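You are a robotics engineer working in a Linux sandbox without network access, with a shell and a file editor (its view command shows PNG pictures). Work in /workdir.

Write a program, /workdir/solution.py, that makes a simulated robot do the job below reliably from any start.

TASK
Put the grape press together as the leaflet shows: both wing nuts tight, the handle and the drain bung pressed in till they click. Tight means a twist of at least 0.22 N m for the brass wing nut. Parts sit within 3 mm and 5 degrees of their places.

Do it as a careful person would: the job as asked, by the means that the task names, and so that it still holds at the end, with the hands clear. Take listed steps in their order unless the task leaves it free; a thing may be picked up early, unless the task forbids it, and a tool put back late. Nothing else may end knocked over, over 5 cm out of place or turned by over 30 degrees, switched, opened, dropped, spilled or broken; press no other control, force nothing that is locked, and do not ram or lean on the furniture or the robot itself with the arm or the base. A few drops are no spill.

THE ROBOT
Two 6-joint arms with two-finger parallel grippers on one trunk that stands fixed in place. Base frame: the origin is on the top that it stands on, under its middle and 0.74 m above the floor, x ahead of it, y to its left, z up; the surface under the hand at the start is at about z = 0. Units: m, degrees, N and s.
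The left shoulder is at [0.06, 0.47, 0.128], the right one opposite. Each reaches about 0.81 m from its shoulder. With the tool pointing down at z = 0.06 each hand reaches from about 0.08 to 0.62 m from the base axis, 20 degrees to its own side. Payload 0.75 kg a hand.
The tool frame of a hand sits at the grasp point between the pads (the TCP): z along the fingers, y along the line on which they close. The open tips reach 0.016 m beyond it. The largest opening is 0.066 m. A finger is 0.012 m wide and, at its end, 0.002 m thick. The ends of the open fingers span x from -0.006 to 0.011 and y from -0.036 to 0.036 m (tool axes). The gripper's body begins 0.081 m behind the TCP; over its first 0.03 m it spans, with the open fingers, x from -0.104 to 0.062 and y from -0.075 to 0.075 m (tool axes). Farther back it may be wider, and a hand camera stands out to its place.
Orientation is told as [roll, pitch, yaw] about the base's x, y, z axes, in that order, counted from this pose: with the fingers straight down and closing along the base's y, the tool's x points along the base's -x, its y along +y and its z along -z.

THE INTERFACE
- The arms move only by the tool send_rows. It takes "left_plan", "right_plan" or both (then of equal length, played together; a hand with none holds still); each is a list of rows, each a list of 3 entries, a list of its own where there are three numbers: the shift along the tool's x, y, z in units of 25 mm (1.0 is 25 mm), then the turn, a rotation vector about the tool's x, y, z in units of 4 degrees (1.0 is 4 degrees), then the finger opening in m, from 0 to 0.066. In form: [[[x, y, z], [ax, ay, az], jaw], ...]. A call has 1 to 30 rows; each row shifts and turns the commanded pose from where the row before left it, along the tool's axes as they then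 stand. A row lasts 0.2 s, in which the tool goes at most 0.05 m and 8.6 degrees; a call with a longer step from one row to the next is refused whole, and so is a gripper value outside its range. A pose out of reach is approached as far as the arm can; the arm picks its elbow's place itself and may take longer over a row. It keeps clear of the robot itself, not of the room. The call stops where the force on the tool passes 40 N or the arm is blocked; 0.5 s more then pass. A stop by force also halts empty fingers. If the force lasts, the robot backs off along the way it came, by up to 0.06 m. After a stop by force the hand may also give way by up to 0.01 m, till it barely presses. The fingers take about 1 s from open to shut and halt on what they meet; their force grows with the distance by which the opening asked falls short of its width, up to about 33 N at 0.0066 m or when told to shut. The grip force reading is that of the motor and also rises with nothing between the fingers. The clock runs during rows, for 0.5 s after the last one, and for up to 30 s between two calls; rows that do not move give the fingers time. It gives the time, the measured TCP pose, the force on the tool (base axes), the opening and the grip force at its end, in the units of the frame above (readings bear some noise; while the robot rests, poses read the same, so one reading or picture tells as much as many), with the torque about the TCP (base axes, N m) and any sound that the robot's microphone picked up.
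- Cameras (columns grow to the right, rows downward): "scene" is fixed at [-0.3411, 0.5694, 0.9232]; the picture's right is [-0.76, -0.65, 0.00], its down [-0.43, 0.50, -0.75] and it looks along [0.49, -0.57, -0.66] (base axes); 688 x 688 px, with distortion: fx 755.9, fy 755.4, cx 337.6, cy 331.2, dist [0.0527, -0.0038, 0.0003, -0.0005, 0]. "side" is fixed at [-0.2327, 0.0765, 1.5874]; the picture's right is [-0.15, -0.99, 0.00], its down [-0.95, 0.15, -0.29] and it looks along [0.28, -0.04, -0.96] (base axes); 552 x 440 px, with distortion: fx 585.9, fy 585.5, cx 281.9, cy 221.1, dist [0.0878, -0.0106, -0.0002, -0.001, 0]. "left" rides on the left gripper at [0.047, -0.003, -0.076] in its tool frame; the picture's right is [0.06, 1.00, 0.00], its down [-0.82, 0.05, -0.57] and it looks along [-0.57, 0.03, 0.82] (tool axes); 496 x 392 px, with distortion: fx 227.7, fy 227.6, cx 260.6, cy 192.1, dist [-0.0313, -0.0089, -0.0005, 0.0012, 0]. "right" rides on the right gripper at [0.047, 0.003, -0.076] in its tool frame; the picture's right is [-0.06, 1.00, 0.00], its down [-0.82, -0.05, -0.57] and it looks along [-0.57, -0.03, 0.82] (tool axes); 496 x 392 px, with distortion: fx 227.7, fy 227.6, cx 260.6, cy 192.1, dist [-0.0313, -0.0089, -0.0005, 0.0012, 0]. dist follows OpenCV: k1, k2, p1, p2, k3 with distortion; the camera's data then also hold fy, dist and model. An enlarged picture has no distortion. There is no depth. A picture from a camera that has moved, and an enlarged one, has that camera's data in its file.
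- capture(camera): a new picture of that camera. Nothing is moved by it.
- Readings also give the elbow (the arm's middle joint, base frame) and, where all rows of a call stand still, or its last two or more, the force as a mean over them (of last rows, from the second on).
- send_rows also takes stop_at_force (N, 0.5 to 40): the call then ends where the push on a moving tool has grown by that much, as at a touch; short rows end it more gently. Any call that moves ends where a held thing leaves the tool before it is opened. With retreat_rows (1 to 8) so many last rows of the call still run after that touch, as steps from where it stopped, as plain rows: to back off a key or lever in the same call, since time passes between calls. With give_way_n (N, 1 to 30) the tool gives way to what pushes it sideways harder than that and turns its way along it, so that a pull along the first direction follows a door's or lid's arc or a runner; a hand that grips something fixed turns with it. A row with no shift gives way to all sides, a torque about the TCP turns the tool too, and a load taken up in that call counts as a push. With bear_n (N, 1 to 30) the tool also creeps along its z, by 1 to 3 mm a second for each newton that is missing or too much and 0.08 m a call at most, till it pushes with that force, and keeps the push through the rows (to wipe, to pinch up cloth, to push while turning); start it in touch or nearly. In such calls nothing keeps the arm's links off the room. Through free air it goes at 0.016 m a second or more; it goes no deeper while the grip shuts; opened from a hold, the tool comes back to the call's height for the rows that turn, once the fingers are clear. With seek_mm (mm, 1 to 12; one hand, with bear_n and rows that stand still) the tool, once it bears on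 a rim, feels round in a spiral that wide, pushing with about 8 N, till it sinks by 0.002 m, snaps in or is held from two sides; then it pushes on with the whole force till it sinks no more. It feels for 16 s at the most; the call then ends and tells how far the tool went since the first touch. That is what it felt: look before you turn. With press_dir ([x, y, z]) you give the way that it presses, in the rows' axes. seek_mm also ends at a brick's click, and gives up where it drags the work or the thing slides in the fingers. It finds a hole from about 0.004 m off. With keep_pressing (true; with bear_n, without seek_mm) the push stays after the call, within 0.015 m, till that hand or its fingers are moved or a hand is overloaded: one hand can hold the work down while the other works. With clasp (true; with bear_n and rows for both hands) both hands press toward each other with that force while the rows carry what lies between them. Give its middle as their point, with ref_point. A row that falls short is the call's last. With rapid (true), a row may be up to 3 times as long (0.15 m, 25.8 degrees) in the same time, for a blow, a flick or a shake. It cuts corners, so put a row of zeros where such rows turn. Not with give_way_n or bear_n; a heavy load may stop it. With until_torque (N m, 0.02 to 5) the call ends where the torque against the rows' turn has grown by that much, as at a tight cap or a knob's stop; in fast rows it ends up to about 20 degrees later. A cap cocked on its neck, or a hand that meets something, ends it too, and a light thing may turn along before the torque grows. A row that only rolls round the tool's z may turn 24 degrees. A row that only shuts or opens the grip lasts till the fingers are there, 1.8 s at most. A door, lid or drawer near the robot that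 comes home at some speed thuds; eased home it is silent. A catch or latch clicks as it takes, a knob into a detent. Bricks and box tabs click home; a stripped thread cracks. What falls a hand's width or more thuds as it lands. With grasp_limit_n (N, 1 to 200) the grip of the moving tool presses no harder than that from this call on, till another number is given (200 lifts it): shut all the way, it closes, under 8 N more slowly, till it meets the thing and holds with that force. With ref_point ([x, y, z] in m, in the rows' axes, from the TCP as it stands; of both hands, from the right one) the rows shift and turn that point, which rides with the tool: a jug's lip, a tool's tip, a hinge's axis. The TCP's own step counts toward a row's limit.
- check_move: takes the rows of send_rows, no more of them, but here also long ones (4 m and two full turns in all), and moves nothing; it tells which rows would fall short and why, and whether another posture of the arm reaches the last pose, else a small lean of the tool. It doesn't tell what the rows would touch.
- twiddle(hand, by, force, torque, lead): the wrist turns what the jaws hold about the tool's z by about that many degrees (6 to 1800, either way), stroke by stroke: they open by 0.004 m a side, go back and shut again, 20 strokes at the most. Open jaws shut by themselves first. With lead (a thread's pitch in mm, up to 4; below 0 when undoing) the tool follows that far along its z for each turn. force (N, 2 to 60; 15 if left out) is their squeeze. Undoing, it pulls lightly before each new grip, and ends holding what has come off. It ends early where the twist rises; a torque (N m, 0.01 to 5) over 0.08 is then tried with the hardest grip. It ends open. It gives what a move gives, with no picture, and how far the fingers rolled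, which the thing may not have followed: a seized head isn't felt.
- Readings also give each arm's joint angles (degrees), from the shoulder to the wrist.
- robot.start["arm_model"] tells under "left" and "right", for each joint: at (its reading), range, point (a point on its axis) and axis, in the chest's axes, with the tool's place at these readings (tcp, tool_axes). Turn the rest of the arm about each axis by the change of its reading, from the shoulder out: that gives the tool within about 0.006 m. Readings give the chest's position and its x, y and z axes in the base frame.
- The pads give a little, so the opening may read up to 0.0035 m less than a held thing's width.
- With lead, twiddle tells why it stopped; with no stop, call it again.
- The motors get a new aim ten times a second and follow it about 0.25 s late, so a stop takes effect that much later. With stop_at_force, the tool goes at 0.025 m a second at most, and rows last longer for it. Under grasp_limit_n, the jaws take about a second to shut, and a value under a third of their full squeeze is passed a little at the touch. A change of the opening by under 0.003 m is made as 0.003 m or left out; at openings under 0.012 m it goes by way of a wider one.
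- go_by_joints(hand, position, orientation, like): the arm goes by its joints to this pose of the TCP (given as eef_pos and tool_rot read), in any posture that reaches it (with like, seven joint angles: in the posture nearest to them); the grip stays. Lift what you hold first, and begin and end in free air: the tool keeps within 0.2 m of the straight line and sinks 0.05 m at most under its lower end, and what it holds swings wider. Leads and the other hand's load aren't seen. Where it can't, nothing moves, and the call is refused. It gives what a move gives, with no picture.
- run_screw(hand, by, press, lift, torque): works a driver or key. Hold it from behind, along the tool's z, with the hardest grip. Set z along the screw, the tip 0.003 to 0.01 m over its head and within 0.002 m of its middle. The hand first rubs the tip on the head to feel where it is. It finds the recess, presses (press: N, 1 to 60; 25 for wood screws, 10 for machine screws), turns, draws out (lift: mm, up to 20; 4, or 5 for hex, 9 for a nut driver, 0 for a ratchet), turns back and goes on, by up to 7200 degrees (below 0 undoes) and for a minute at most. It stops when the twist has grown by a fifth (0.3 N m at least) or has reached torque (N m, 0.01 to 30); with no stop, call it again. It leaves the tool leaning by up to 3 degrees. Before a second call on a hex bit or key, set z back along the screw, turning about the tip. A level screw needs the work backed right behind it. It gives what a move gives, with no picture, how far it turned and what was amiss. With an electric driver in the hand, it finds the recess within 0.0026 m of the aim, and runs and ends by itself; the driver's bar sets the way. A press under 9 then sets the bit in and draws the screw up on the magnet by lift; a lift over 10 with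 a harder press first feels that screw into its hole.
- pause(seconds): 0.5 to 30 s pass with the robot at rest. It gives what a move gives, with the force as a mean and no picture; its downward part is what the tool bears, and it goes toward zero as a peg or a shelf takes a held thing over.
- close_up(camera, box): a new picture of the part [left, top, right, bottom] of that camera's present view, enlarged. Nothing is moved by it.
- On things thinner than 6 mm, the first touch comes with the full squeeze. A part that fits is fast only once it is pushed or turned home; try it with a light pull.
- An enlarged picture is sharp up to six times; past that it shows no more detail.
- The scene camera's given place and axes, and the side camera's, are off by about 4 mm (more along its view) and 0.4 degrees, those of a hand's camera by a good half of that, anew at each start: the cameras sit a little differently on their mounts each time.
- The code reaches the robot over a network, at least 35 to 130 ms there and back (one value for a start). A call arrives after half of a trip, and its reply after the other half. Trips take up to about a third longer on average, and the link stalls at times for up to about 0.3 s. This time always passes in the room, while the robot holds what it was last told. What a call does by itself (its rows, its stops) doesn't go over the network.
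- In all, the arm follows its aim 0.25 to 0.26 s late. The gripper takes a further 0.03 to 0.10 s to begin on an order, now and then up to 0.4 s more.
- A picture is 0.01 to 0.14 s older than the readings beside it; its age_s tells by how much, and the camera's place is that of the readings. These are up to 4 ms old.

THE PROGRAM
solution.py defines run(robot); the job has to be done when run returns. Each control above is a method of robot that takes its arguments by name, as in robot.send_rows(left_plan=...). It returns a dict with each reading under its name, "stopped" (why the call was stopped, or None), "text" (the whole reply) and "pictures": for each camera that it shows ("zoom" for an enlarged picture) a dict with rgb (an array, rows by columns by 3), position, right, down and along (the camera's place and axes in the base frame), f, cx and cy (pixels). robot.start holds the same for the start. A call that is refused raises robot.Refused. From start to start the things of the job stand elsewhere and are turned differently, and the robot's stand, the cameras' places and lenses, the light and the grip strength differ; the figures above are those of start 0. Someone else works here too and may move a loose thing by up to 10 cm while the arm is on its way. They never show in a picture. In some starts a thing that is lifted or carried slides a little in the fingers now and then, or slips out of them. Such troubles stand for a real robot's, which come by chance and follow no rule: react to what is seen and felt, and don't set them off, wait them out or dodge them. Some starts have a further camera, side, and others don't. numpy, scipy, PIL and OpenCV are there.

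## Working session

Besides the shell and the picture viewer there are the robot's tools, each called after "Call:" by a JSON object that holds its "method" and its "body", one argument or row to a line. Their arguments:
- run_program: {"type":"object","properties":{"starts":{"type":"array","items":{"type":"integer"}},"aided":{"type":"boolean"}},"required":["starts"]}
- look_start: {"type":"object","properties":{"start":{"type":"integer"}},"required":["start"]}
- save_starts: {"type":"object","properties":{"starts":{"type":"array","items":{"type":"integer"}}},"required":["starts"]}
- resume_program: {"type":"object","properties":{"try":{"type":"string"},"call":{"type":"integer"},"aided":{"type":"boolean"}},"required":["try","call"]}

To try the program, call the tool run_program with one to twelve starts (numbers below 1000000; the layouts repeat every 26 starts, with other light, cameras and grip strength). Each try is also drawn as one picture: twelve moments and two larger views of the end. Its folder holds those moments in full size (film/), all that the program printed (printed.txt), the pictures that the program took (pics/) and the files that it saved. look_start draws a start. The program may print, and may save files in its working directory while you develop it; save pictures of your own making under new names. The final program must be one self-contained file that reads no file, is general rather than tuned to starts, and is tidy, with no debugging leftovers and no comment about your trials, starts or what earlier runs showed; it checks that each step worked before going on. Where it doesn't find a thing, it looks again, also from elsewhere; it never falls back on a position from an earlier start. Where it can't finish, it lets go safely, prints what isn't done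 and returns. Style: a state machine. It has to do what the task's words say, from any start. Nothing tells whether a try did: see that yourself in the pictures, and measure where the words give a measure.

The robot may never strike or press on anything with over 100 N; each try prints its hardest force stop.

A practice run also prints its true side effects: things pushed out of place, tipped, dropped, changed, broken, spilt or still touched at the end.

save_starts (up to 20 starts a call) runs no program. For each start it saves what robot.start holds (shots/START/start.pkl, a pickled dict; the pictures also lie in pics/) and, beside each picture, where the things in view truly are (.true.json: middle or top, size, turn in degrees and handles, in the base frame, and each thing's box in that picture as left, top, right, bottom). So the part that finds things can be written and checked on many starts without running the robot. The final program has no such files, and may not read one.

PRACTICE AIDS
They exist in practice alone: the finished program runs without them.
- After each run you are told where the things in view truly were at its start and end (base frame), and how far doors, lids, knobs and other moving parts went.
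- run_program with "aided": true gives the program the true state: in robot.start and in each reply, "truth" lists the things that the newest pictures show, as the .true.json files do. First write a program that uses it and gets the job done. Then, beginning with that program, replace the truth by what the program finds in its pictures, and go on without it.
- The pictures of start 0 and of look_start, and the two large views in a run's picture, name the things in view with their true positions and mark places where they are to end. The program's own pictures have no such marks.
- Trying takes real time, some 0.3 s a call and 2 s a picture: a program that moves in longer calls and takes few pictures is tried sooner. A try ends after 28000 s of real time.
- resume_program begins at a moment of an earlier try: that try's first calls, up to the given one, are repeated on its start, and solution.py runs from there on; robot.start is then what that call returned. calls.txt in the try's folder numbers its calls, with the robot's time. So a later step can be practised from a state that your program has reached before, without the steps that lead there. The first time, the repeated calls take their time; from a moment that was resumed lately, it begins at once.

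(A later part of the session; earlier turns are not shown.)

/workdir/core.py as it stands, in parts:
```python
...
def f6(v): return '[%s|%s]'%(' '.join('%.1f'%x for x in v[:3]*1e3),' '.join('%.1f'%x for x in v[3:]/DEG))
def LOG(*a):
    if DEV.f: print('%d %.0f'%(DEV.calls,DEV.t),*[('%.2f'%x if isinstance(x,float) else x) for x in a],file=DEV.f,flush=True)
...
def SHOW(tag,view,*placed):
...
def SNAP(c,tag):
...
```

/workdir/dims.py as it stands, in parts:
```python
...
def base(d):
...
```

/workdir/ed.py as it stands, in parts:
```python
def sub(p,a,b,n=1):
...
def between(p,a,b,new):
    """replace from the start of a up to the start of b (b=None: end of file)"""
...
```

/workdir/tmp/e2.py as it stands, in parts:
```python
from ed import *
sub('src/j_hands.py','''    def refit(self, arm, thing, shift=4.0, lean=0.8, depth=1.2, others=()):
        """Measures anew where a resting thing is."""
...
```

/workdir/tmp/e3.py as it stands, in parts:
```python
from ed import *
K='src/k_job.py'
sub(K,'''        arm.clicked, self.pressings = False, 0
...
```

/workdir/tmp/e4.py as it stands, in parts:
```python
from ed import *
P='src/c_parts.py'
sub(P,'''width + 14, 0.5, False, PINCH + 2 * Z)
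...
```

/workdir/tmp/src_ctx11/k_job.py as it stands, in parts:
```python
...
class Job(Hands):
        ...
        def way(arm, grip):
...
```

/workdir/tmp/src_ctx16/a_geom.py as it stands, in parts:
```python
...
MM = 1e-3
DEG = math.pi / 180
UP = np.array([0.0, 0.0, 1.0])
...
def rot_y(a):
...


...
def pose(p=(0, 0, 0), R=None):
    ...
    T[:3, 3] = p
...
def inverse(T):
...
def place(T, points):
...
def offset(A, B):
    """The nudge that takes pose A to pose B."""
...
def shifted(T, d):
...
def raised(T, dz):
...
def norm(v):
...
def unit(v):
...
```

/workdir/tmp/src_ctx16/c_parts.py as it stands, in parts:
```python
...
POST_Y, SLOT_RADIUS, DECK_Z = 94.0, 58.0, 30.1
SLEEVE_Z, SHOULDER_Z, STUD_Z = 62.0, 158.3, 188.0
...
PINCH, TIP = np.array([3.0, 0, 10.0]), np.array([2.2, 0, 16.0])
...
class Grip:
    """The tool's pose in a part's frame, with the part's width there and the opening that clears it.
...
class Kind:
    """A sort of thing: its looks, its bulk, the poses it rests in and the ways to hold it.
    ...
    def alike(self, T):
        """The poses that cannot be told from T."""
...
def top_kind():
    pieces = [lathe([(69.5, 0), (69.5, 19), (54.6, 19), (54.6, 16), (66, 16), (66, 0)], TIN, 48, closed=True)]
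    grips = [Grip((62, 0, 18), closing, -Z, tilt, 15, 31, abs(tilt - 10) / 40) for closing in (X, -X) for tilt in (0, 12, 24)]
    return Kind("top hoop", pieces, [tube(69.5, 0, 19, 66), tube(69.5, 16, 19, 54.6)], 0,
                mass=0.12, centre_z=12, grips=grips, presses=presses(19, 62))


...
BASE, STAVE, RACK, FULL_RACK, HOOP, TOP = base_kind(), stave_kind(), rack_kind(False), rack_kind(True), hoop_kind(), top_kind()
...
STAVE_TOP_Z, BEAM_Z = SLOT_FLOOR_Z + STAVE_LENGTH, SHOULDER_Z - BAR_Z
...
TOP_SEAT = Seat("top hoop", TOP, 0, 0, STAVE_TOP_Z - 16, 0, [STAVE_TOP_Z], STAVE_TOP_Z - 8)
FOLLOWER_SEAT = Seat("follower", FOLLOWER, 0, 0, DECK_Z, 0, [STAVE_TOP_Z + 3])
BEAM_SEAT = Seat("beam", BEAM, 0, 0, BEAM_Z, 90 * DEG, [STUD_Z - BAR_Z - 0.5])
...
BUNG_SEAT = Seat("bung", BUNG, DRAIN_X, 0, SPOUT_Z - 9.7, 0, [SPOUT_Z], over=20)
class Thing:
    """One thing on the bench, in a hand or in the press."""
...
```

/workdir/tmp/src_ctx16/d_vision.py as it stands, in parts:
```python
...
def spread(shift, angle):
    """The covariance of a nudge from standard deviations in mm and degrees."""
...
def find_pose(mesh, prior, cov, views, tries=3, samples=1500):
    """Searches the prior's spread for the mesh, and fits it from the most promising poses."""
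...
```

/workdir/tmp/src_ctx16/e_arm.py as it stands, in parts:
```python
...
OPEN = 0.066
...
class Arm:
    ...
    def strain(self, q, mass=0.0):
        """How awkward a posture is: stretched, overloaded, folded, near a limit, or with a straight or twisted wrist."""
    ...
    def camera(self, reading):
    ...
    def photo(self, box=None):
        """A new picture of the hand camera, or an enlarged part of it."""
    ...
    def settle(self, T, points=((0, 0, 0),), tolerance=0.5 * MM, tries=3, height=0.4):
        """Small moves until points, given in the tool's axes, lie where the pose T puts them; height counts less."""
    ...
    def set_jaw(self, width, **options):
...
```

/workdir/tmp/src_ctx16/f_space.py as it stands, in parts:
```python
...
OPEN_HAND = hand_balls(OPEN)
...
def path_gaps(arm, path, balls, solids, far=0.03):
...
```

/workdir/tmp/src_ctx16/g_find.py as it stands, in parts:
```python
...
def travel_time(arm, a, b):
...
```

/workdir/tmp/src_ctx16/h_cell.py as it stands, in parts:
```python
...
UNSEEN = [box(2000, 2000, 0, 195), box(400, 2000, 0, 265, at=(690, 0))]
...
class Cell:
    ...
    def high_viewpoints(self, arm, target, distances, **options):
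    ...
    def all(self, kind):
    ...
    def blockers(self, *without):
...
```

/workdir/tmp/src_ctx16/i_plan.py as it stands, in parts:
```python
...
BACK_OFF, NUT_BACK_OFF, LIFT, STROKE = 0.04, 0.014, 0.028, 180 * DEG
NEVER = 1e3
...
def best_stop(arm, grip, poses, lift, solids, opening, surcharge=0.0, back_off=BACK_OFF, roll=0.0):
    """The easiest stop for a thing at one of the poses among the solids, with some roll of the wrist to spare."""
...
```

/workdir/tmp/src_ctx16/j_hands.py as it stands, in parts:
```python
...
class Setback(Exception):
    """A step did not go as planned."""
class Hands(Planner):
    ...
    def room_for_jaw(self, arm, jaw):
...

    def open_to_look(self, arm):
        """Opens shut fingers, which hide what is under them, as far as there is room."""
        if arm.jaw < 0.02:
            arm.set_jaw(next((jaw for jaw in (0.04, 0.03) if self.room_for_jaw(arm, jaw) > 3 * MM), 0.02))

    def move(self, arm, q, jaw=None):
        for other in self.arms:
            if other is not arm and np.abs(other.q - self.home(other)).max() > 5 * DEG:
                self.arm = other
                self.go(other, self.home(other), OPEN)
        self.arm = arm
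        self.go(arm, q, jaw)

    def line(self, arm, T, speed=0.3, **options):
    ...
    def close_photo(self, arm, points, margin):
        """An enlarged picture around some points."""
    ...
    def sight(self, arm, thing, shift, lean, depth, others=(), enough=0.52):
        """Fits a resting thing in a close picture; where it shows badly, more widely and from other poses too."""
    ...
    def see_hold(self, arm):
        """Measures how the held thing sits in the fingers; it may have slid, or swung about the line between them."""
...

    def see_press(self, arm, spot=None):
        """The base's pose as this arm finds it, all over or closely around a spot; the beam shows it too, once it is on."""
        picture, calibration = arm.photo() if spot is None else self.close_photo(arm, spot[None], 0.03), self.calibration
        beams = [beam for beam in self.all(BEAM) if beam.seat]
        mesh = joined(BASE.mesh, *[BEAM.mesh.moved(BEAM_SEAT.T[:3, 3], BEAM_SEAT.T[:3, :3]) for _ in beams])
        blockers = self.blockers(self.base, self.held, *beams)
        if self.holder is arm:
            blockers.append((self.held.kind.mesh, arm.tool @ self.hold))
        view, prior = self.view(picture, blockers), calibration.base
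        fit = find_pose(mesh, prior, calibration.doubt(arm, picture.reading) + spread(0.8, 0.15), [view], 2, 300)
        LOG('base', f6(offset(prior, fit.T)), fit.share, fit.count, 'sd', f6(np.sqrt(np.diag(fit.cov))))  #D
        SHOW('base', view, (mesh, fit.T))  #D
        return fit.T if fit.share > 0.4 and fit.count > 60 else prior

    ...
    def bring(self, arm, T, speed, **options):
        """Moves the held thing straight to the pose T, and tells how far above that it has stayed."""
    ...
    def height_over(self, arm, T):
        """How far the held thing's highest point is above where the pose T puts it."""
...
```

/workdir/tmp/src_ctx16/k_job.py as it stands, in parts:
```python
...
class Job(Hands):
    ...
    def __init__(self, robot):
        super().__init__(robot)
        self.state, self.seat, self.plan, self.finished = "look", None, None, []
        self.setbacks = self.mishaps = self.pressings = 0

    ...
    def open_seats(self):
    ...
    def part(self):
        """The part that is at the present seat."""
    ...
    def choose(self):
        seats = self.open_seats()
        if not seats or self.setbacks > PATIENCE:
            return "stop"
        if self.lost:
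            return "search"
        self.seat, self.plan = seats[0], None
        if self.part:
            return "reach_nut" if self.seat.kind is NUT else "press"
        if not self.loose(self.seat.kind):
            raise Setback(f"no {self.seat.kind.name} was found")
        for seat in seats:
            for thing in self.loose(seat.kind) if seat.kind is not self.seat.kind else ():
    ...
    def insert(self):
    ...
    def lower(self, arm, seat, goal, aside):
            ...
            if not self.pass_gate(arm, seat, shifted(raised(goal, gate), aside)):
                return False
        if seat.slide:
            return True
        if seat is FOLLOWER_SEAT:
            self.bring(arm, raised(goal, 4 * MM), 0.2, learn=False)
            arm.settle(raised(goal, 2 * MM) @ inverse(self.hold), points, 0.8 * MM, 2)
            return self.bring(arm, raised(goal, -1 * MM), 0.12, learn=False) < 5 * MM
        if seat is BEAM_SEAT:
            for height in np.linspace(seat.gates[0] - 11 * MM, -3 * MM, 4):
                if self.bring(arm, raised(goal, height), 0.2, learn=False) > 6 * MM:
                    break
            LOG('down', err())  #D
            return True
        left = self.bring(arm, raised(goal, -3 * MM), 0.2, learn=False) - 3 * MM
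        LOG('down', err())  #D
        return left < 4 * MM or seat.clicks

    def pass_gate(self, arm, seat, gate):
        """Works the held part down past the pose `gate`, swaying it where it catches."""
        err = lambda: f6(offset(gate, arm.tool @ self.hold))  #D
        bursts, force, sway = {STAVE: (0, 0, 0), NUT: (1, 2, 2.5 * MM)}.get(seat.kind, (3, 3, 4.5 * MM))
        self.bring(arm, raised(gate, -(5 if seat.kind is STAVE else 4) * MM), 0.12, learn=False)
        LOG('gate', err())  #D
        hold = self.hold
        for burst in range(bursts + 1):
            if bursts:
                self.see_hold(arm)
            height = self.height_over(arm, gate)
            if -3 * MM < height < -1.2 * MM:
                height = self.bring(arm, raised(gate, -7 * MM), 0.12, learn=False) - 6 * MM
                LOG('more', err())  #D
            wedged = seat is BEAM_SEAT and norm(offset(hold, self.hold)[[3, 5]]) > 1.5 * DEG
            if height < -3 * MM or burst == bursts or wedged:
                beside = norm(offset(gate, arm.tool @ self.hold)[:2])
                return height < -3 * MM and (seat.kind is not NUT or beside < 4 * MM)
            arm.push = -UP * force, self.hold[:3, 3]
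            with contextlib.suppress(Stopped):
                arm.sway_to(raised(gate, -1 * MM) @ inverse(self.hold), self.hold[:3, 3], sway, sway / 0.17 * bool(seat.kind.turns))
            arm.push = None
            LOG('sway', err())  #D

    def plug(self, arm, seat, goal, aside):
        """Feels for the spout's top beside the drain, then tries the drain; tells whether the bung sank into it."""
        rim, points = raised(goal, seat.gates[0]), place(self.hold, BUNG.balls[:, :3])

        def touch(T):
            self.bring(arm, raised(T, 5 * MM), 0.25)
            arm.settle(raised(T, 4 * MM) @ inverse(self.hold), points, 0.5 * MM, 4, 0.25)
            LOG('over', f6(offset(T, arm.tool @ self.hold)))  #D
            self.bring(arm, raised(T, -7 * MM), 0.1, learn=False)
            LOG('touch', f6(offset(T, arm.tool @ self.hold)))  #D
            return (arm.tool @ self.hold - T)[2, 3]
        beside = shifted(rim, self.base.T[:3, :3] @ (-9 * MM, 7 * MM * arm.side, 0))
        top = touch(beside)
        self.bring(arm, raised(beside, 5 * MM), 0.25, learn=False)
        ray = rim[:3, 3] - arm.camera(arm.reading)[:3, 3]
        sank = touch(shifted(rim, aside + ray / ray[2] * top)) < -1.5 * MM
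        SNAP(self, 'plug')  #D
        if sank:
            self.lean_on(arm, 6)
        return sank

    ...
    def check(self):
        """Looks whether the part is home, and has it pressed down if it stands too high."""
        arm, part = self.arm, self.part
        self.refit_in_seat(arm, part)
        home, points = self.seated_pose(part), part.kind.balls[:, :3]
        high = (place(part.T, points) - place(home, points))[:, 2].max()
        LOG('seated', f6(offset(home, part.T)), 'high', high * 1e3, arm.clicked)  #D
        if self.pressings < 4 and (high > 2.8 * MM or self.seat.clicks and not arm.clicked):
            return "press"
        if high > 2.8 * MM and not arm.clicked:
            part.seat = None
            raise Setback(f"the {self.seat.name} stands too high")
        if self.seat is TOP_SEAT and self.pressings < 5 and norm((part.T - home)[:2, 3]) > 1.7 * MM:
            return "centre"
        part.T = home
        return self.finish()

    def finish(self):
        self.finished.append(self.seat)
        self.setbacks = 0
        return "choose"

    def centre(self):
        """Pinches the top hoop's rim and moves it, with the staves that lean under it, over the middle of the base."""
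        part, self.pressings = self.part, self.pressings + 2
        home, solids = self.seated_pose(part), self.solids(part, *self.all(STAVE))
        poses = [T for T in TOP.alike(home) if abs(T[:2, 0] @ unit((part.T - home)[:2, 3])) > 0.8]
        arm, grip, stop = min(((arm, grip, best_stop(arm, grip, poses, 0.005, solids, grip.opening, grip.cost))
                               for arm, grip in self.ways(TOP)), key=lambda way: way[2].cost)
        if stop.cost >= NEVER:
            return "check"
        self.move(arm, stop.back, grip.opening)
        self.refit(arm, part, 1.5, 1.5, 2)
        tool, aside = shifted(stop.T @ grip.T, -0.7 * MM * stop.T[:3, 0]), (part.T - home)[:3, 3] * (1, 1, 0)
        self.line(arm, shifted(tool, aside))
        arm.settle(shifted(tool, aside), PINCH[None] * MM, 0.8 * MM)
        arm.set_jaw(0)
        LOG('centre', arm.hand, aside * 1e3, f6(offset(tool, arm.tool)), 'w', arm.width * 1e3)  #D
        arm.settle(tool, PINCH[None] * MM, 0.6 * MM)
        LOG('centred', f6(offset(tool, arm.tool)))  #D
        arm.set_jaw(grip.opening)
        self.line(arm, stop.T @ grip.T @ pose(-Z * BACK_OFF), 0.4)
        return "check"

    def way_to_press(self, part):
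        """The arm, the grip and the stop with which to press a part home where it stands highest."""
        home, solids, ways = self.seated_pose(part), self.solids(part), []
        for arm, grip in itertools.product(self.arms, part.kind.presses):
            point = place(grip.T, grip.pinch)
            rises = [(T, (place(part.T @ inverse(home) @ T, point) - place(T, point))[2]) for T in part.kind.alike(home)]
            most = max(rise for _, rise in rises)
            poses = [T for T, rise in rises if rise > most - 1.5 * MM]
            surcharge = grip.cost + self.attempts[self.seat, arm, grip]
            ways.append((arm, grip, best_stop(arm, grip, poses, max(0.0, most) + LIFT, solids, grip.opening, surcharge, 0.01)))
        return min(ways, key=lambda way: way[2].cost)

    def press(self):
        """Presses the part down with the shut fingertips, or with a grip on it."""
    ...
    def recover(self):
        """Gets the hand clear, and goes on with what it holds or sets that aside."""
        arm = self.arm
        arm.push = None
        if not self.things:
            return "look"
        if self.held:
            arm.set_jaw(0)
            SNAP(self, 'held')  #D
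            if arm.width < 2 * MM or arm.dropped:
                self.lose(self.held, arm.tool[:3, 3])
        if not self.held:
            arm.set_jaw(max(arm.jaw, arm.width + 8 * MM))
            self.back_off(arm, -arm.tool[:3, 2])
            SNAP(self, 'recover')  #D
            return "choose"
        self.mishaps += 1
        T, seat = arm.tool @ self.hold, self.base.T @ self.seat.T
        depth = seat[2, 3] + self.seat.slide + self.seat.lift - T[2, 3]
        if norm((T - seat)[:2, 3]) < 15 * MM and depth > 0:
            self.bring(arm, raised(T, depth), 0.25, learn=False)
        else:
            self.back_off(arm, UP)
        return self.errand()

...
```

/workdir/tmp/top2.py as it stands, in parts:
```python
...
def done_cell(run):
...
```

```bash
cd /workdir && sed -n '/^def viewpoints/,/^class /p' src/g_find.py; sed -n '/^def travel_time/,/^$/p' src/*.py; sed -n '/^class Calibration/,/^class /p' src/g_find.py | head -70
```

```text
def viewpoints(arm, target, distances, slants=(0, 20, 40), aside=-13 * DEG):
    """Postures from which the hand camera has the target between the open fingers."""
    toward, found = rot_y(aside), []
    for slant in slants:
        for bearing in np.arange(0, 360, 45) if slant else (0,):
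            for spin in np.arange(0, 360, 30):
                R = rot_z(bearing * DEG) @ rot_y(slant * DEG) @ rot_z(spin * DEG) @ FINGERS_DOWN
                for distance in distances:
                    T = pose(target - R[:, 2] * distance, R @ toward.T) @ pose(-arm.mount[:3, 3])
                    found += [q for q in arm.postures(T) if q[4] > 20 * DEG and abs(q[3]) < 80 * DEG and q[2] > 50 * DEG]
    return found


def travel_time(arm, a, b):
    d = offset(arm.forward(a), arm.forward(b))
    return max(norm(d[:3]) / 0.16, np.abs(a - b).max() / (37 * DEG))
def travel_time(arm, a, b):
    d = offset(arm.forward(a), arm.forward(b))
    return max(norm(d[:3]) / 0.16, np.abs(a - b).max() / (37 * DEG))

class Calibration:
    """Joint offsets and camera mounts of both arms and the base's pose, from sightings of the base."""

    ARM_SPREAD = np.r_[np.array([1.0, 0.7, 0.7, 2.5, 1.5, 2.5]) * DEG, [2 * MM] * 3, [0.25 * DEG] * 3]

    def __init__(self, arms, base):
        self.arms, self.first, self.base = arms, base, base
        self.stiffness = np.diag(np.r_[self.ARM_SPREAD, self.ARM_SPREAD, 8 * MM, 8 * MM, 0.5 * MM, 1.5 * DEG] ** -2.0)
        self.x, self.cov = np.zeros(28), np.linalg.inv(self.stiffness)
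        self.sightings = []

    def slopes(self, arm, reading):
        """How the base's apparent misplacement changes with the unknowns."""
        q, J = reading + arm.offsets, np.zeros((6, 28))
        axes, first = arm.forward(q)[:3, :3], 12 * self.arms.index(arm)
        J[:, first:first + 6] = arm.jacobian(q, self.base[:3, 3])
        J[:3, first + 6:first + 9] = J[3:, first + 9:first + 12] = axes
        J[:3, first + 9:first + 12] = np.cross(axes.T, self.base[:3, 3] - arm.camera(reading)[:3, 3]).T
        J[[0, 1, 2, 5], [24, 25, 26, 27]] = -1
        return J

    def doubt(self, arm, reading):
        J = self.slopes(arm, reading)
        return J @ self.cov @ J.T

    def add_fingers(self, arm, pictures):
        """Places a camera on its hand by the fingertips that it sees."""
        views = [View(picture, arm.nominal_mount) for picture in pictures]
        cov = about(spread(2, 0.25), -arm.nominal_mount[:3, 3])
        fit = fit_pose(finger_edges(), np.eye(4), cov, views, widths=(6, 4, 3, 2, 1.5, 1, 0.7, 0.6))
        if fit.share > 0.45:
            self.sightings.append((arm, None, inverse(arm.nominal_mount) @ fit.T, np.linalg.inv(spread(0.35, 0.5))))
            self.solve()

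    def add(self, arm, reading, fit):
        seen = inverse(arm.camera(reading)) @ fit.T
        self.sightings.append((arm, reading, seen, np.linalg.inv(fit.cov + spread((0.15, 0.15, 0.4), 0.1))))
        self.solve()

    def misfit(self, arm, reading, seen):
        if reading is not None:
            return self.slopes(arm, reading), offset(self.base, arm.camera(reading) @ seen)
        J, first = np.zeros((6, 28)), 12 * self.arms.index(arm) + 6
        J[:, first:first + 6] = np.eye(6)
        J[:3, first + 3:first + 6] = np.cross(np.eye(3), -arm.mount[:3, 3]).T
        return J, offset(np.eye(4), arm.mount @ seen)

    def solve(self):
        for round_ in range(5):
            H, g = self.stiffness.copy(), self.stiffness @ self.x
            for arm, reading, seen, weight in self.sightings:
                J, miss = self.misfit(arm, reading, seen)
                weight = weight / (1 + (miss @ weight @ miss / 12 if round_ > 1 else 0))
                H, g = H + J.T @ weight @ J, g + J.T @ weight @ miss
            self.cov = np.linalg.inv(H)
            self.x = self.x - self.cov @ g
            for arm, values in zip(self.arms, self.x[:24].reshape(2, 12)):
                arm.offsets, arm.mount_error = values[:6], values[6:]
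            self.base = nudged(self.first, np.r_[self.x[24:27], 0, 0, self.x[27]])


def viewpoints(arm, target, distances, slants=(0, 20, 40), aside=-13 * DEG):
    """Postures from which the hand camera has the target between the open fingers."""
    toward, found = rot_y(aside), []
    for slant in slants:
        for bearing in np.arange(0, 360, 45) if slant else (0,):
            for spin in np.arange(0, 360, 30):
                R = rot_z(bearing * DEG) @ rot_y(slant * DEG) @ rot_z(spin * DEG) @ FINGERS_DOWN
                for distance in distances:
                    T = pose(target - R[:, 2] * distance, R @ toward.T) @ pose(-arm.mount[:3, 3])
```

```bash
cd /workdir && cat > tmp/top4.py <<'E'
from dev import *
sys_=__import__('sys'); sys_.path.insert(0,'tmp')
from top2 import done_cell
for run in ('056.235','056.241','056.238','056.254','056.245','052.151'):
    c=done_cell(run); tgt=c.base.T[:3,3]+UP*0.13; row=[]
    for a in c.arms:
        for dist in (0.2,0.24,0.28,0.32):
          for aside in (0,-13,-22):
            qs=c.high_viewpoints(a,tgt,(dist,),slants=(0,8,16,24),aside=aside*DEG)
            if qs:
                sl=[math.degrees(math.acos(-unit(tgt-a.camera(q-a.offsets)[:3,3])[2])) for q in qs]; k=np.argmin(np.array(sl)+[3*a.strain(q) for q in qs])
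                row.append('%s%.0f/%d:%.0f(%.1f)'%(a.hand[0],dist*100,aside,sl[k],a.strain(qs[k])))
    print(run,c.base.T[:2,3],' '.join(row))
E
./py tmp/top4.py
```

```text
056.235 [0.3 0. ] l20/0:8(0.0) l24/0:8(0.2) l24/-13:8(0.0) l24/-22:0(0.1) l28/0:16(0.0) l28/-13:8(0.0) l28/-22:8(0.0) l32/0:16(0.0) l32/-13:16(0.0) l32/-22:8(0.1) r20/0:8(0.2) r24/0:8(0.5) r24/-13:8(0.0) r24/-22:0(0.3) r28/0:16(0.0) r28/-13:8(0.2) r28/-22:8(0.0) r32/0:16(0.2) r32/-13:16(0.0) r32/-22:8(0.3)
056.241 [ 0.29 -0.05] l24/0:16(0.0) l24/-13:8(2.3) l24/-22:8(0.0) l28/0:24(0.0) l28/-13:16(0.0) l28/-22:8(2.1) l32/0:24(0.0) l32/-13:16(0.2) l32/-22:16(0.0) r20/0:0(0.3) r24/0:0(0.4) r24/-13:0(0.0) r24/-22:0(0.0) r28/0:8(0.0) r28/-13:0(0.5) r28/-22:0(0.0) r32/0:16(0.0) r32/-13:8(0.0) r32/-22:8(0.0)
056.238 [0.3 0. ] l20/0:8(0.1) l24/0:8(0.3) l24/-13:8(0.0) l24/-22:0(0.1) l28/0:16(0.0) l28/-13:8(0.1) l28/-22:8(0.0) l32/0:16(0.1) l32/-13:16(0.0) l32/-22:8(0.2) r20/0:8(0.0) r24/0:8(0.2) r24/-13:8(0.0) r24/-22:0(0.1) r28/0:16(0.0) r28/-13:8(0.0) r28/-22:8(0.0) r32/0:16(0.1) r32/-13:16(0.0) r32/-22:8(0.1)Traceback (most recent call last):
  File "/workdir/tmp/top4.py", line 9, in <module>
    qs=c.high_viewpoints(a,tgt,(dist,),slants=(0,8,16,24),aside=aside*DEG)
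  File "/workdir/core.py", line 1635, in high_viewpoints
    clear = path_gaps(arm, found, OPEN_HAND, self.solids() + UNSEEN, 0.04)
  File "/workdir/core.py", line 1299, in path_gaps
    return gaps([arm_balls(arm, q, balls) for q in path], solids, far)
  File "/workdir/core.py", line 1243, in gaps
    least = np.minimum((balls[..., 2] - balls[..., 3]).min(1) - floor, far)
                        ~~~~~^^^^^^^^
IndexError: index 2 is out of bounds for axis 0 with size 0
```

```bash
cd /workdir && cat > tmp/e1.py <<'E'
from ed import sub,between
K='src/k_job.py'; J='src/j_hands.py'; H='src/h_cell.py'; C='src/c_parts.py'
# beam
between(K,"        if seat is BEAM_SEAT:\n            for height","        left = self.bring(arm, raised(goal, -3 * MM), 0.2, learn=False) - 3 * MM",
"""        if seat is BEAM_SEAT:
            return self.slide_beam_on(arm, goal)
""")
sub(K,"    def pass_gate(self",'''    def slide_beam_on(self, arm, goal):
        """Lets the beam down in steps; tells whether both of its ends follow, as they do with both studs in their holes."""
        height = self.height_over(arm, goal)
        while height > BEAM_SEAT.gates[0] - 9 * MM:
            self.bring(arm, raised(goal, height - 6 * MM), 0.15, learn=False)
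            self.see_hold(arm)
            before, height = height, self.height_over(arm, goal)
            LOG('step', (height - BEAM_SEAT.gates[0]) * 1e3, f6(offset(goal, arm.tool @ self.hold)))  #D
            if height > before - 2 * MM:
                return False
        for step in np.linspace(height, -3 * MM, 4)[1:]:
            if self.bring(arm, raised(goal, step), 0.2, learn=False) > 6 * MM:
                break
        LOG('down', f6(offset(goal, arm.tool @ self.hold)))  #D
        return True

    def pass_gate(self''')
sub(K,"< -1.5 * MM\n        SNAP","< -2.3 * MM\n        SNAP")
sub(K,"""        if self.pressings < 4 and (high > 2.8""","""        on_a_stud = self.seat is BEAM_SEAT and high > self.seat.gates[0] - 6 * MM
        if self.pressings < (1 if on_a_stud else 4) and (high > 2.8""")
sub(K,"""        if self.seat is TOP_SEAT and self.pressings < 5 and norm((part.T - home)[:2, 3]) > 1.7 * MM:
            return "centre"
""","")
between(K,"    def finish(self):","    def way_to_press",'''    def finish(self):
        self.finished.append(self.seat)
        self.setbacks = 0
        self.alignings = 4 * (self.seat in (TOP_SEAT, FOLLOWER_SEAT, BUNG_SEAT))
        return "choose"

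    def align(self):
        """Looks from high above whether the top hoop stands over the middle of the base; the staves under it can lean."""
        self.alignings -= 1
        self.lean = self.see_lean(*self.view_from_above())
        if norm(self.lean) > 1.4 * MM and self.alignings:
            return "centre"
        self.alignings = 0
        return "choose"

    def view_from_above(self):
        """The arm and the posture from which the top hoop and both posts show best."""
        target = place(self.base.T, UP * STAVE_TOP_Z * MM)

        def cost(arm, q):
            camera = inverse(self.base.T) @ arm.camera(q - arm.offsets)
            return norm(camera[:2, 3]) / 0.03 - 4 * abs(camera[1, 0]) + arm.strain(q) + 0.1 * travel_time(arm, arm.q, q)
        return min(((arm, q) for arm in self.arms
                    for q in self.high_viewpoints(arm, target, (0.25, 0.29), slants=(0, 8, 16), aside=-22 * DEG)),
                   key=lambda view: cost(*view))

    def see_lean(self, arm, q):
        """How far the top hoop is from the base's axis."""
        top = self.all(TOP)[0]
        self.move(arm, q, OPEN)
        picture = self.close_photo(arm, place(self.base.T, np.array([(0, y, STUD_Z) for y in (POST_Y, -POST_Y)]) * MM), 0.03)
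        home, view = self.fit_press(picture) @ TOP_SEAT.T, self.view(picture, self.blockers(top))
        fit = find_pose(TOP.mesh, home, spread((2, 2, 1.5), 0.4), [view])
        LOG('lean', arm.hand, (fit.T - home)[:3, 3] * 1e3, fit.share, fit.count)  #D
        SHOW('lean', view, (TOP.mesh, fit.T))  #D
        if fit.share < 0.3 or fit.count < 100:
            raise Setback("the top hoop does not show")
        return (fit.T - home)[:3, 3] * (1, 1, 0)

    def centre(self):
        """Pinches the top hoop's rim and moves it, with the staves that lean under it, over the middle of the base."""
        top = self.all(TOP)[0]
        home, solids = top.T, self.solids(top, *self.all(STAVE))
        ways = [(arm, grip, best_stop(arm, grip, [T for T in TOP.alike(home) if abs(T[:3, 0] @ unit(self.lean)) >= least],
                                      0.005, solids, grip.opening, grip.cost + 2 * (1 - least)))
                for arm, grip in self.ways(TOP) for least in (0.8, 0)]
        arm, grip, stop = min(ways, key=lambda way: way[2].cost)
        if stop.cost >= NEVER:
            raise Setback("no way to reach the top hoop")
        self.move(arm, stop.back, grip.opening)
        fit = self.sight(arm, Thing(TOP, shifted(home, self.lean)), 1.2, 0.5, 2, without=top)
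        tool = shifted(stop.T @ grip.T, (fit.T - home)[:3, 3] * (1, 1, 0) - 0.7 * MM * stop.T[:3, 0])
        self.line(arm, tool)
        arm.settle(tool, PINCH[None] * MM, 0.8 * MM)
        arm.set_jaw(0)
        LOG('centre', arm.hand, TOP.grips.index(grip), stop.cost, 'radial', stop.T[:2, 0], self.lean * 1e3, f6(offset(tool, arm.tool)), 'w', arm.width * 1e3)  #D
        arm.settle(shifted(tool, -self.lean), PINCH[None] * MM, 0.5 * MM)
        LOG('centred', f6(offset(tool, arm.tool)))  #D
        arm.set_jaw(grip.opening)
        self.line(arm, arm.tool @ pose(-Z * BACK_OFF), 0.4)
        return "choose"

''')
sub(K,"self.setbacks = self.mishaps = self.pressings = 0","self.setbacks = self.mishaps = self.pressings = self.alignings = 0\n        self.lean = np.zeros(3)")
sub(K,"""        seats = self.open_seats()
        if not seats or""","""        seats = self.open_seats()
        if self.alignings:
            return "align"
        if not seats or""")
sub(K,"""            arm.set_jaw(max(arm.jaw, arm.width + 8 * MM))
""","""            if arm.jaw < arm.width - 1.5 * MM:
                arm.set_jaw(arm.width + 8 * MM)
""")
between(J,"    def open_to_look","    def move(self",'''    def open_to_look(self, arm):
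        """Opens shut fingers, which hide what is under them, after rising till there is room for that."""
        if arm.jaw < 0.02:
            for _ in range(3):
                if self.room_for_jaw(arm, 0.03) < 7 * MM:
                    self.line(arm, raised(arm.tool, 0.012))
            arm.set_jaw(next((jaw for jaw in (0.04, 0.03) if self.room_for_jaw(arm, jaw) > 6 * MM), 0.02))

''')
between(J,"    def see_press","        beams = [beam",'''    def see_press(self, arm, spot=None):
        """The base's pose as this arm finds it, all over or closely around a spot."""
        return self.fit_press(arm.photo() if spot is None else self.close_photo(arm, spot[None], 0.03))

    def fit_press(self, picture):
        """The base's pose in a hand camera's picture; the beam shows it too, once it is on."""
        arm, calibration = picture.arm, self.calibration
''')
sub(H,"clear = path_gaps(arm, found, OPEN_HAND, self.solids() + UNSEEN, 0.04)\n        return [q for q, gap in zip(found, clear) if gap > 0.03]",
"return [q for q in found if path_gaps(arm, [q], OPEN_HAND, self.solids() + UNSEEN, 0.04)[0] > 0.03]")
sub(C,"for tilt in (0, 12, 24)]\n    return Kind(\"top hoop\"","""for tilt in (0, 12, 24)]
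    grips += [Grip((62, 0, 18), rot_y(14 * DEG) @ closing, rot_y(14 * DEG) @ -Z, tilt, 16, 31, 1, False)
              for closing in (X, -X) for tilt in (0, 12, 24)]
    return Kind("top hoop\"""")
E
./py tmp/e1.py && grep -n "def sight" -A4 src/j_hands.py
```

```text
91:    def sight(self, arm, thing, shift, lean, depth, others=(), enough=0.52):
92-        """Fits a resting thing in a close picture; where it shows badly, more widely and from other poses too."""
93-        kind, fits = thing.kind, []
94-        picture = self.close_photo(arm, place(thing.T, kind.balls[:, :3]), 3 * shift * MM)
95-        view = self.view(picture, self.blockers(thing))
```

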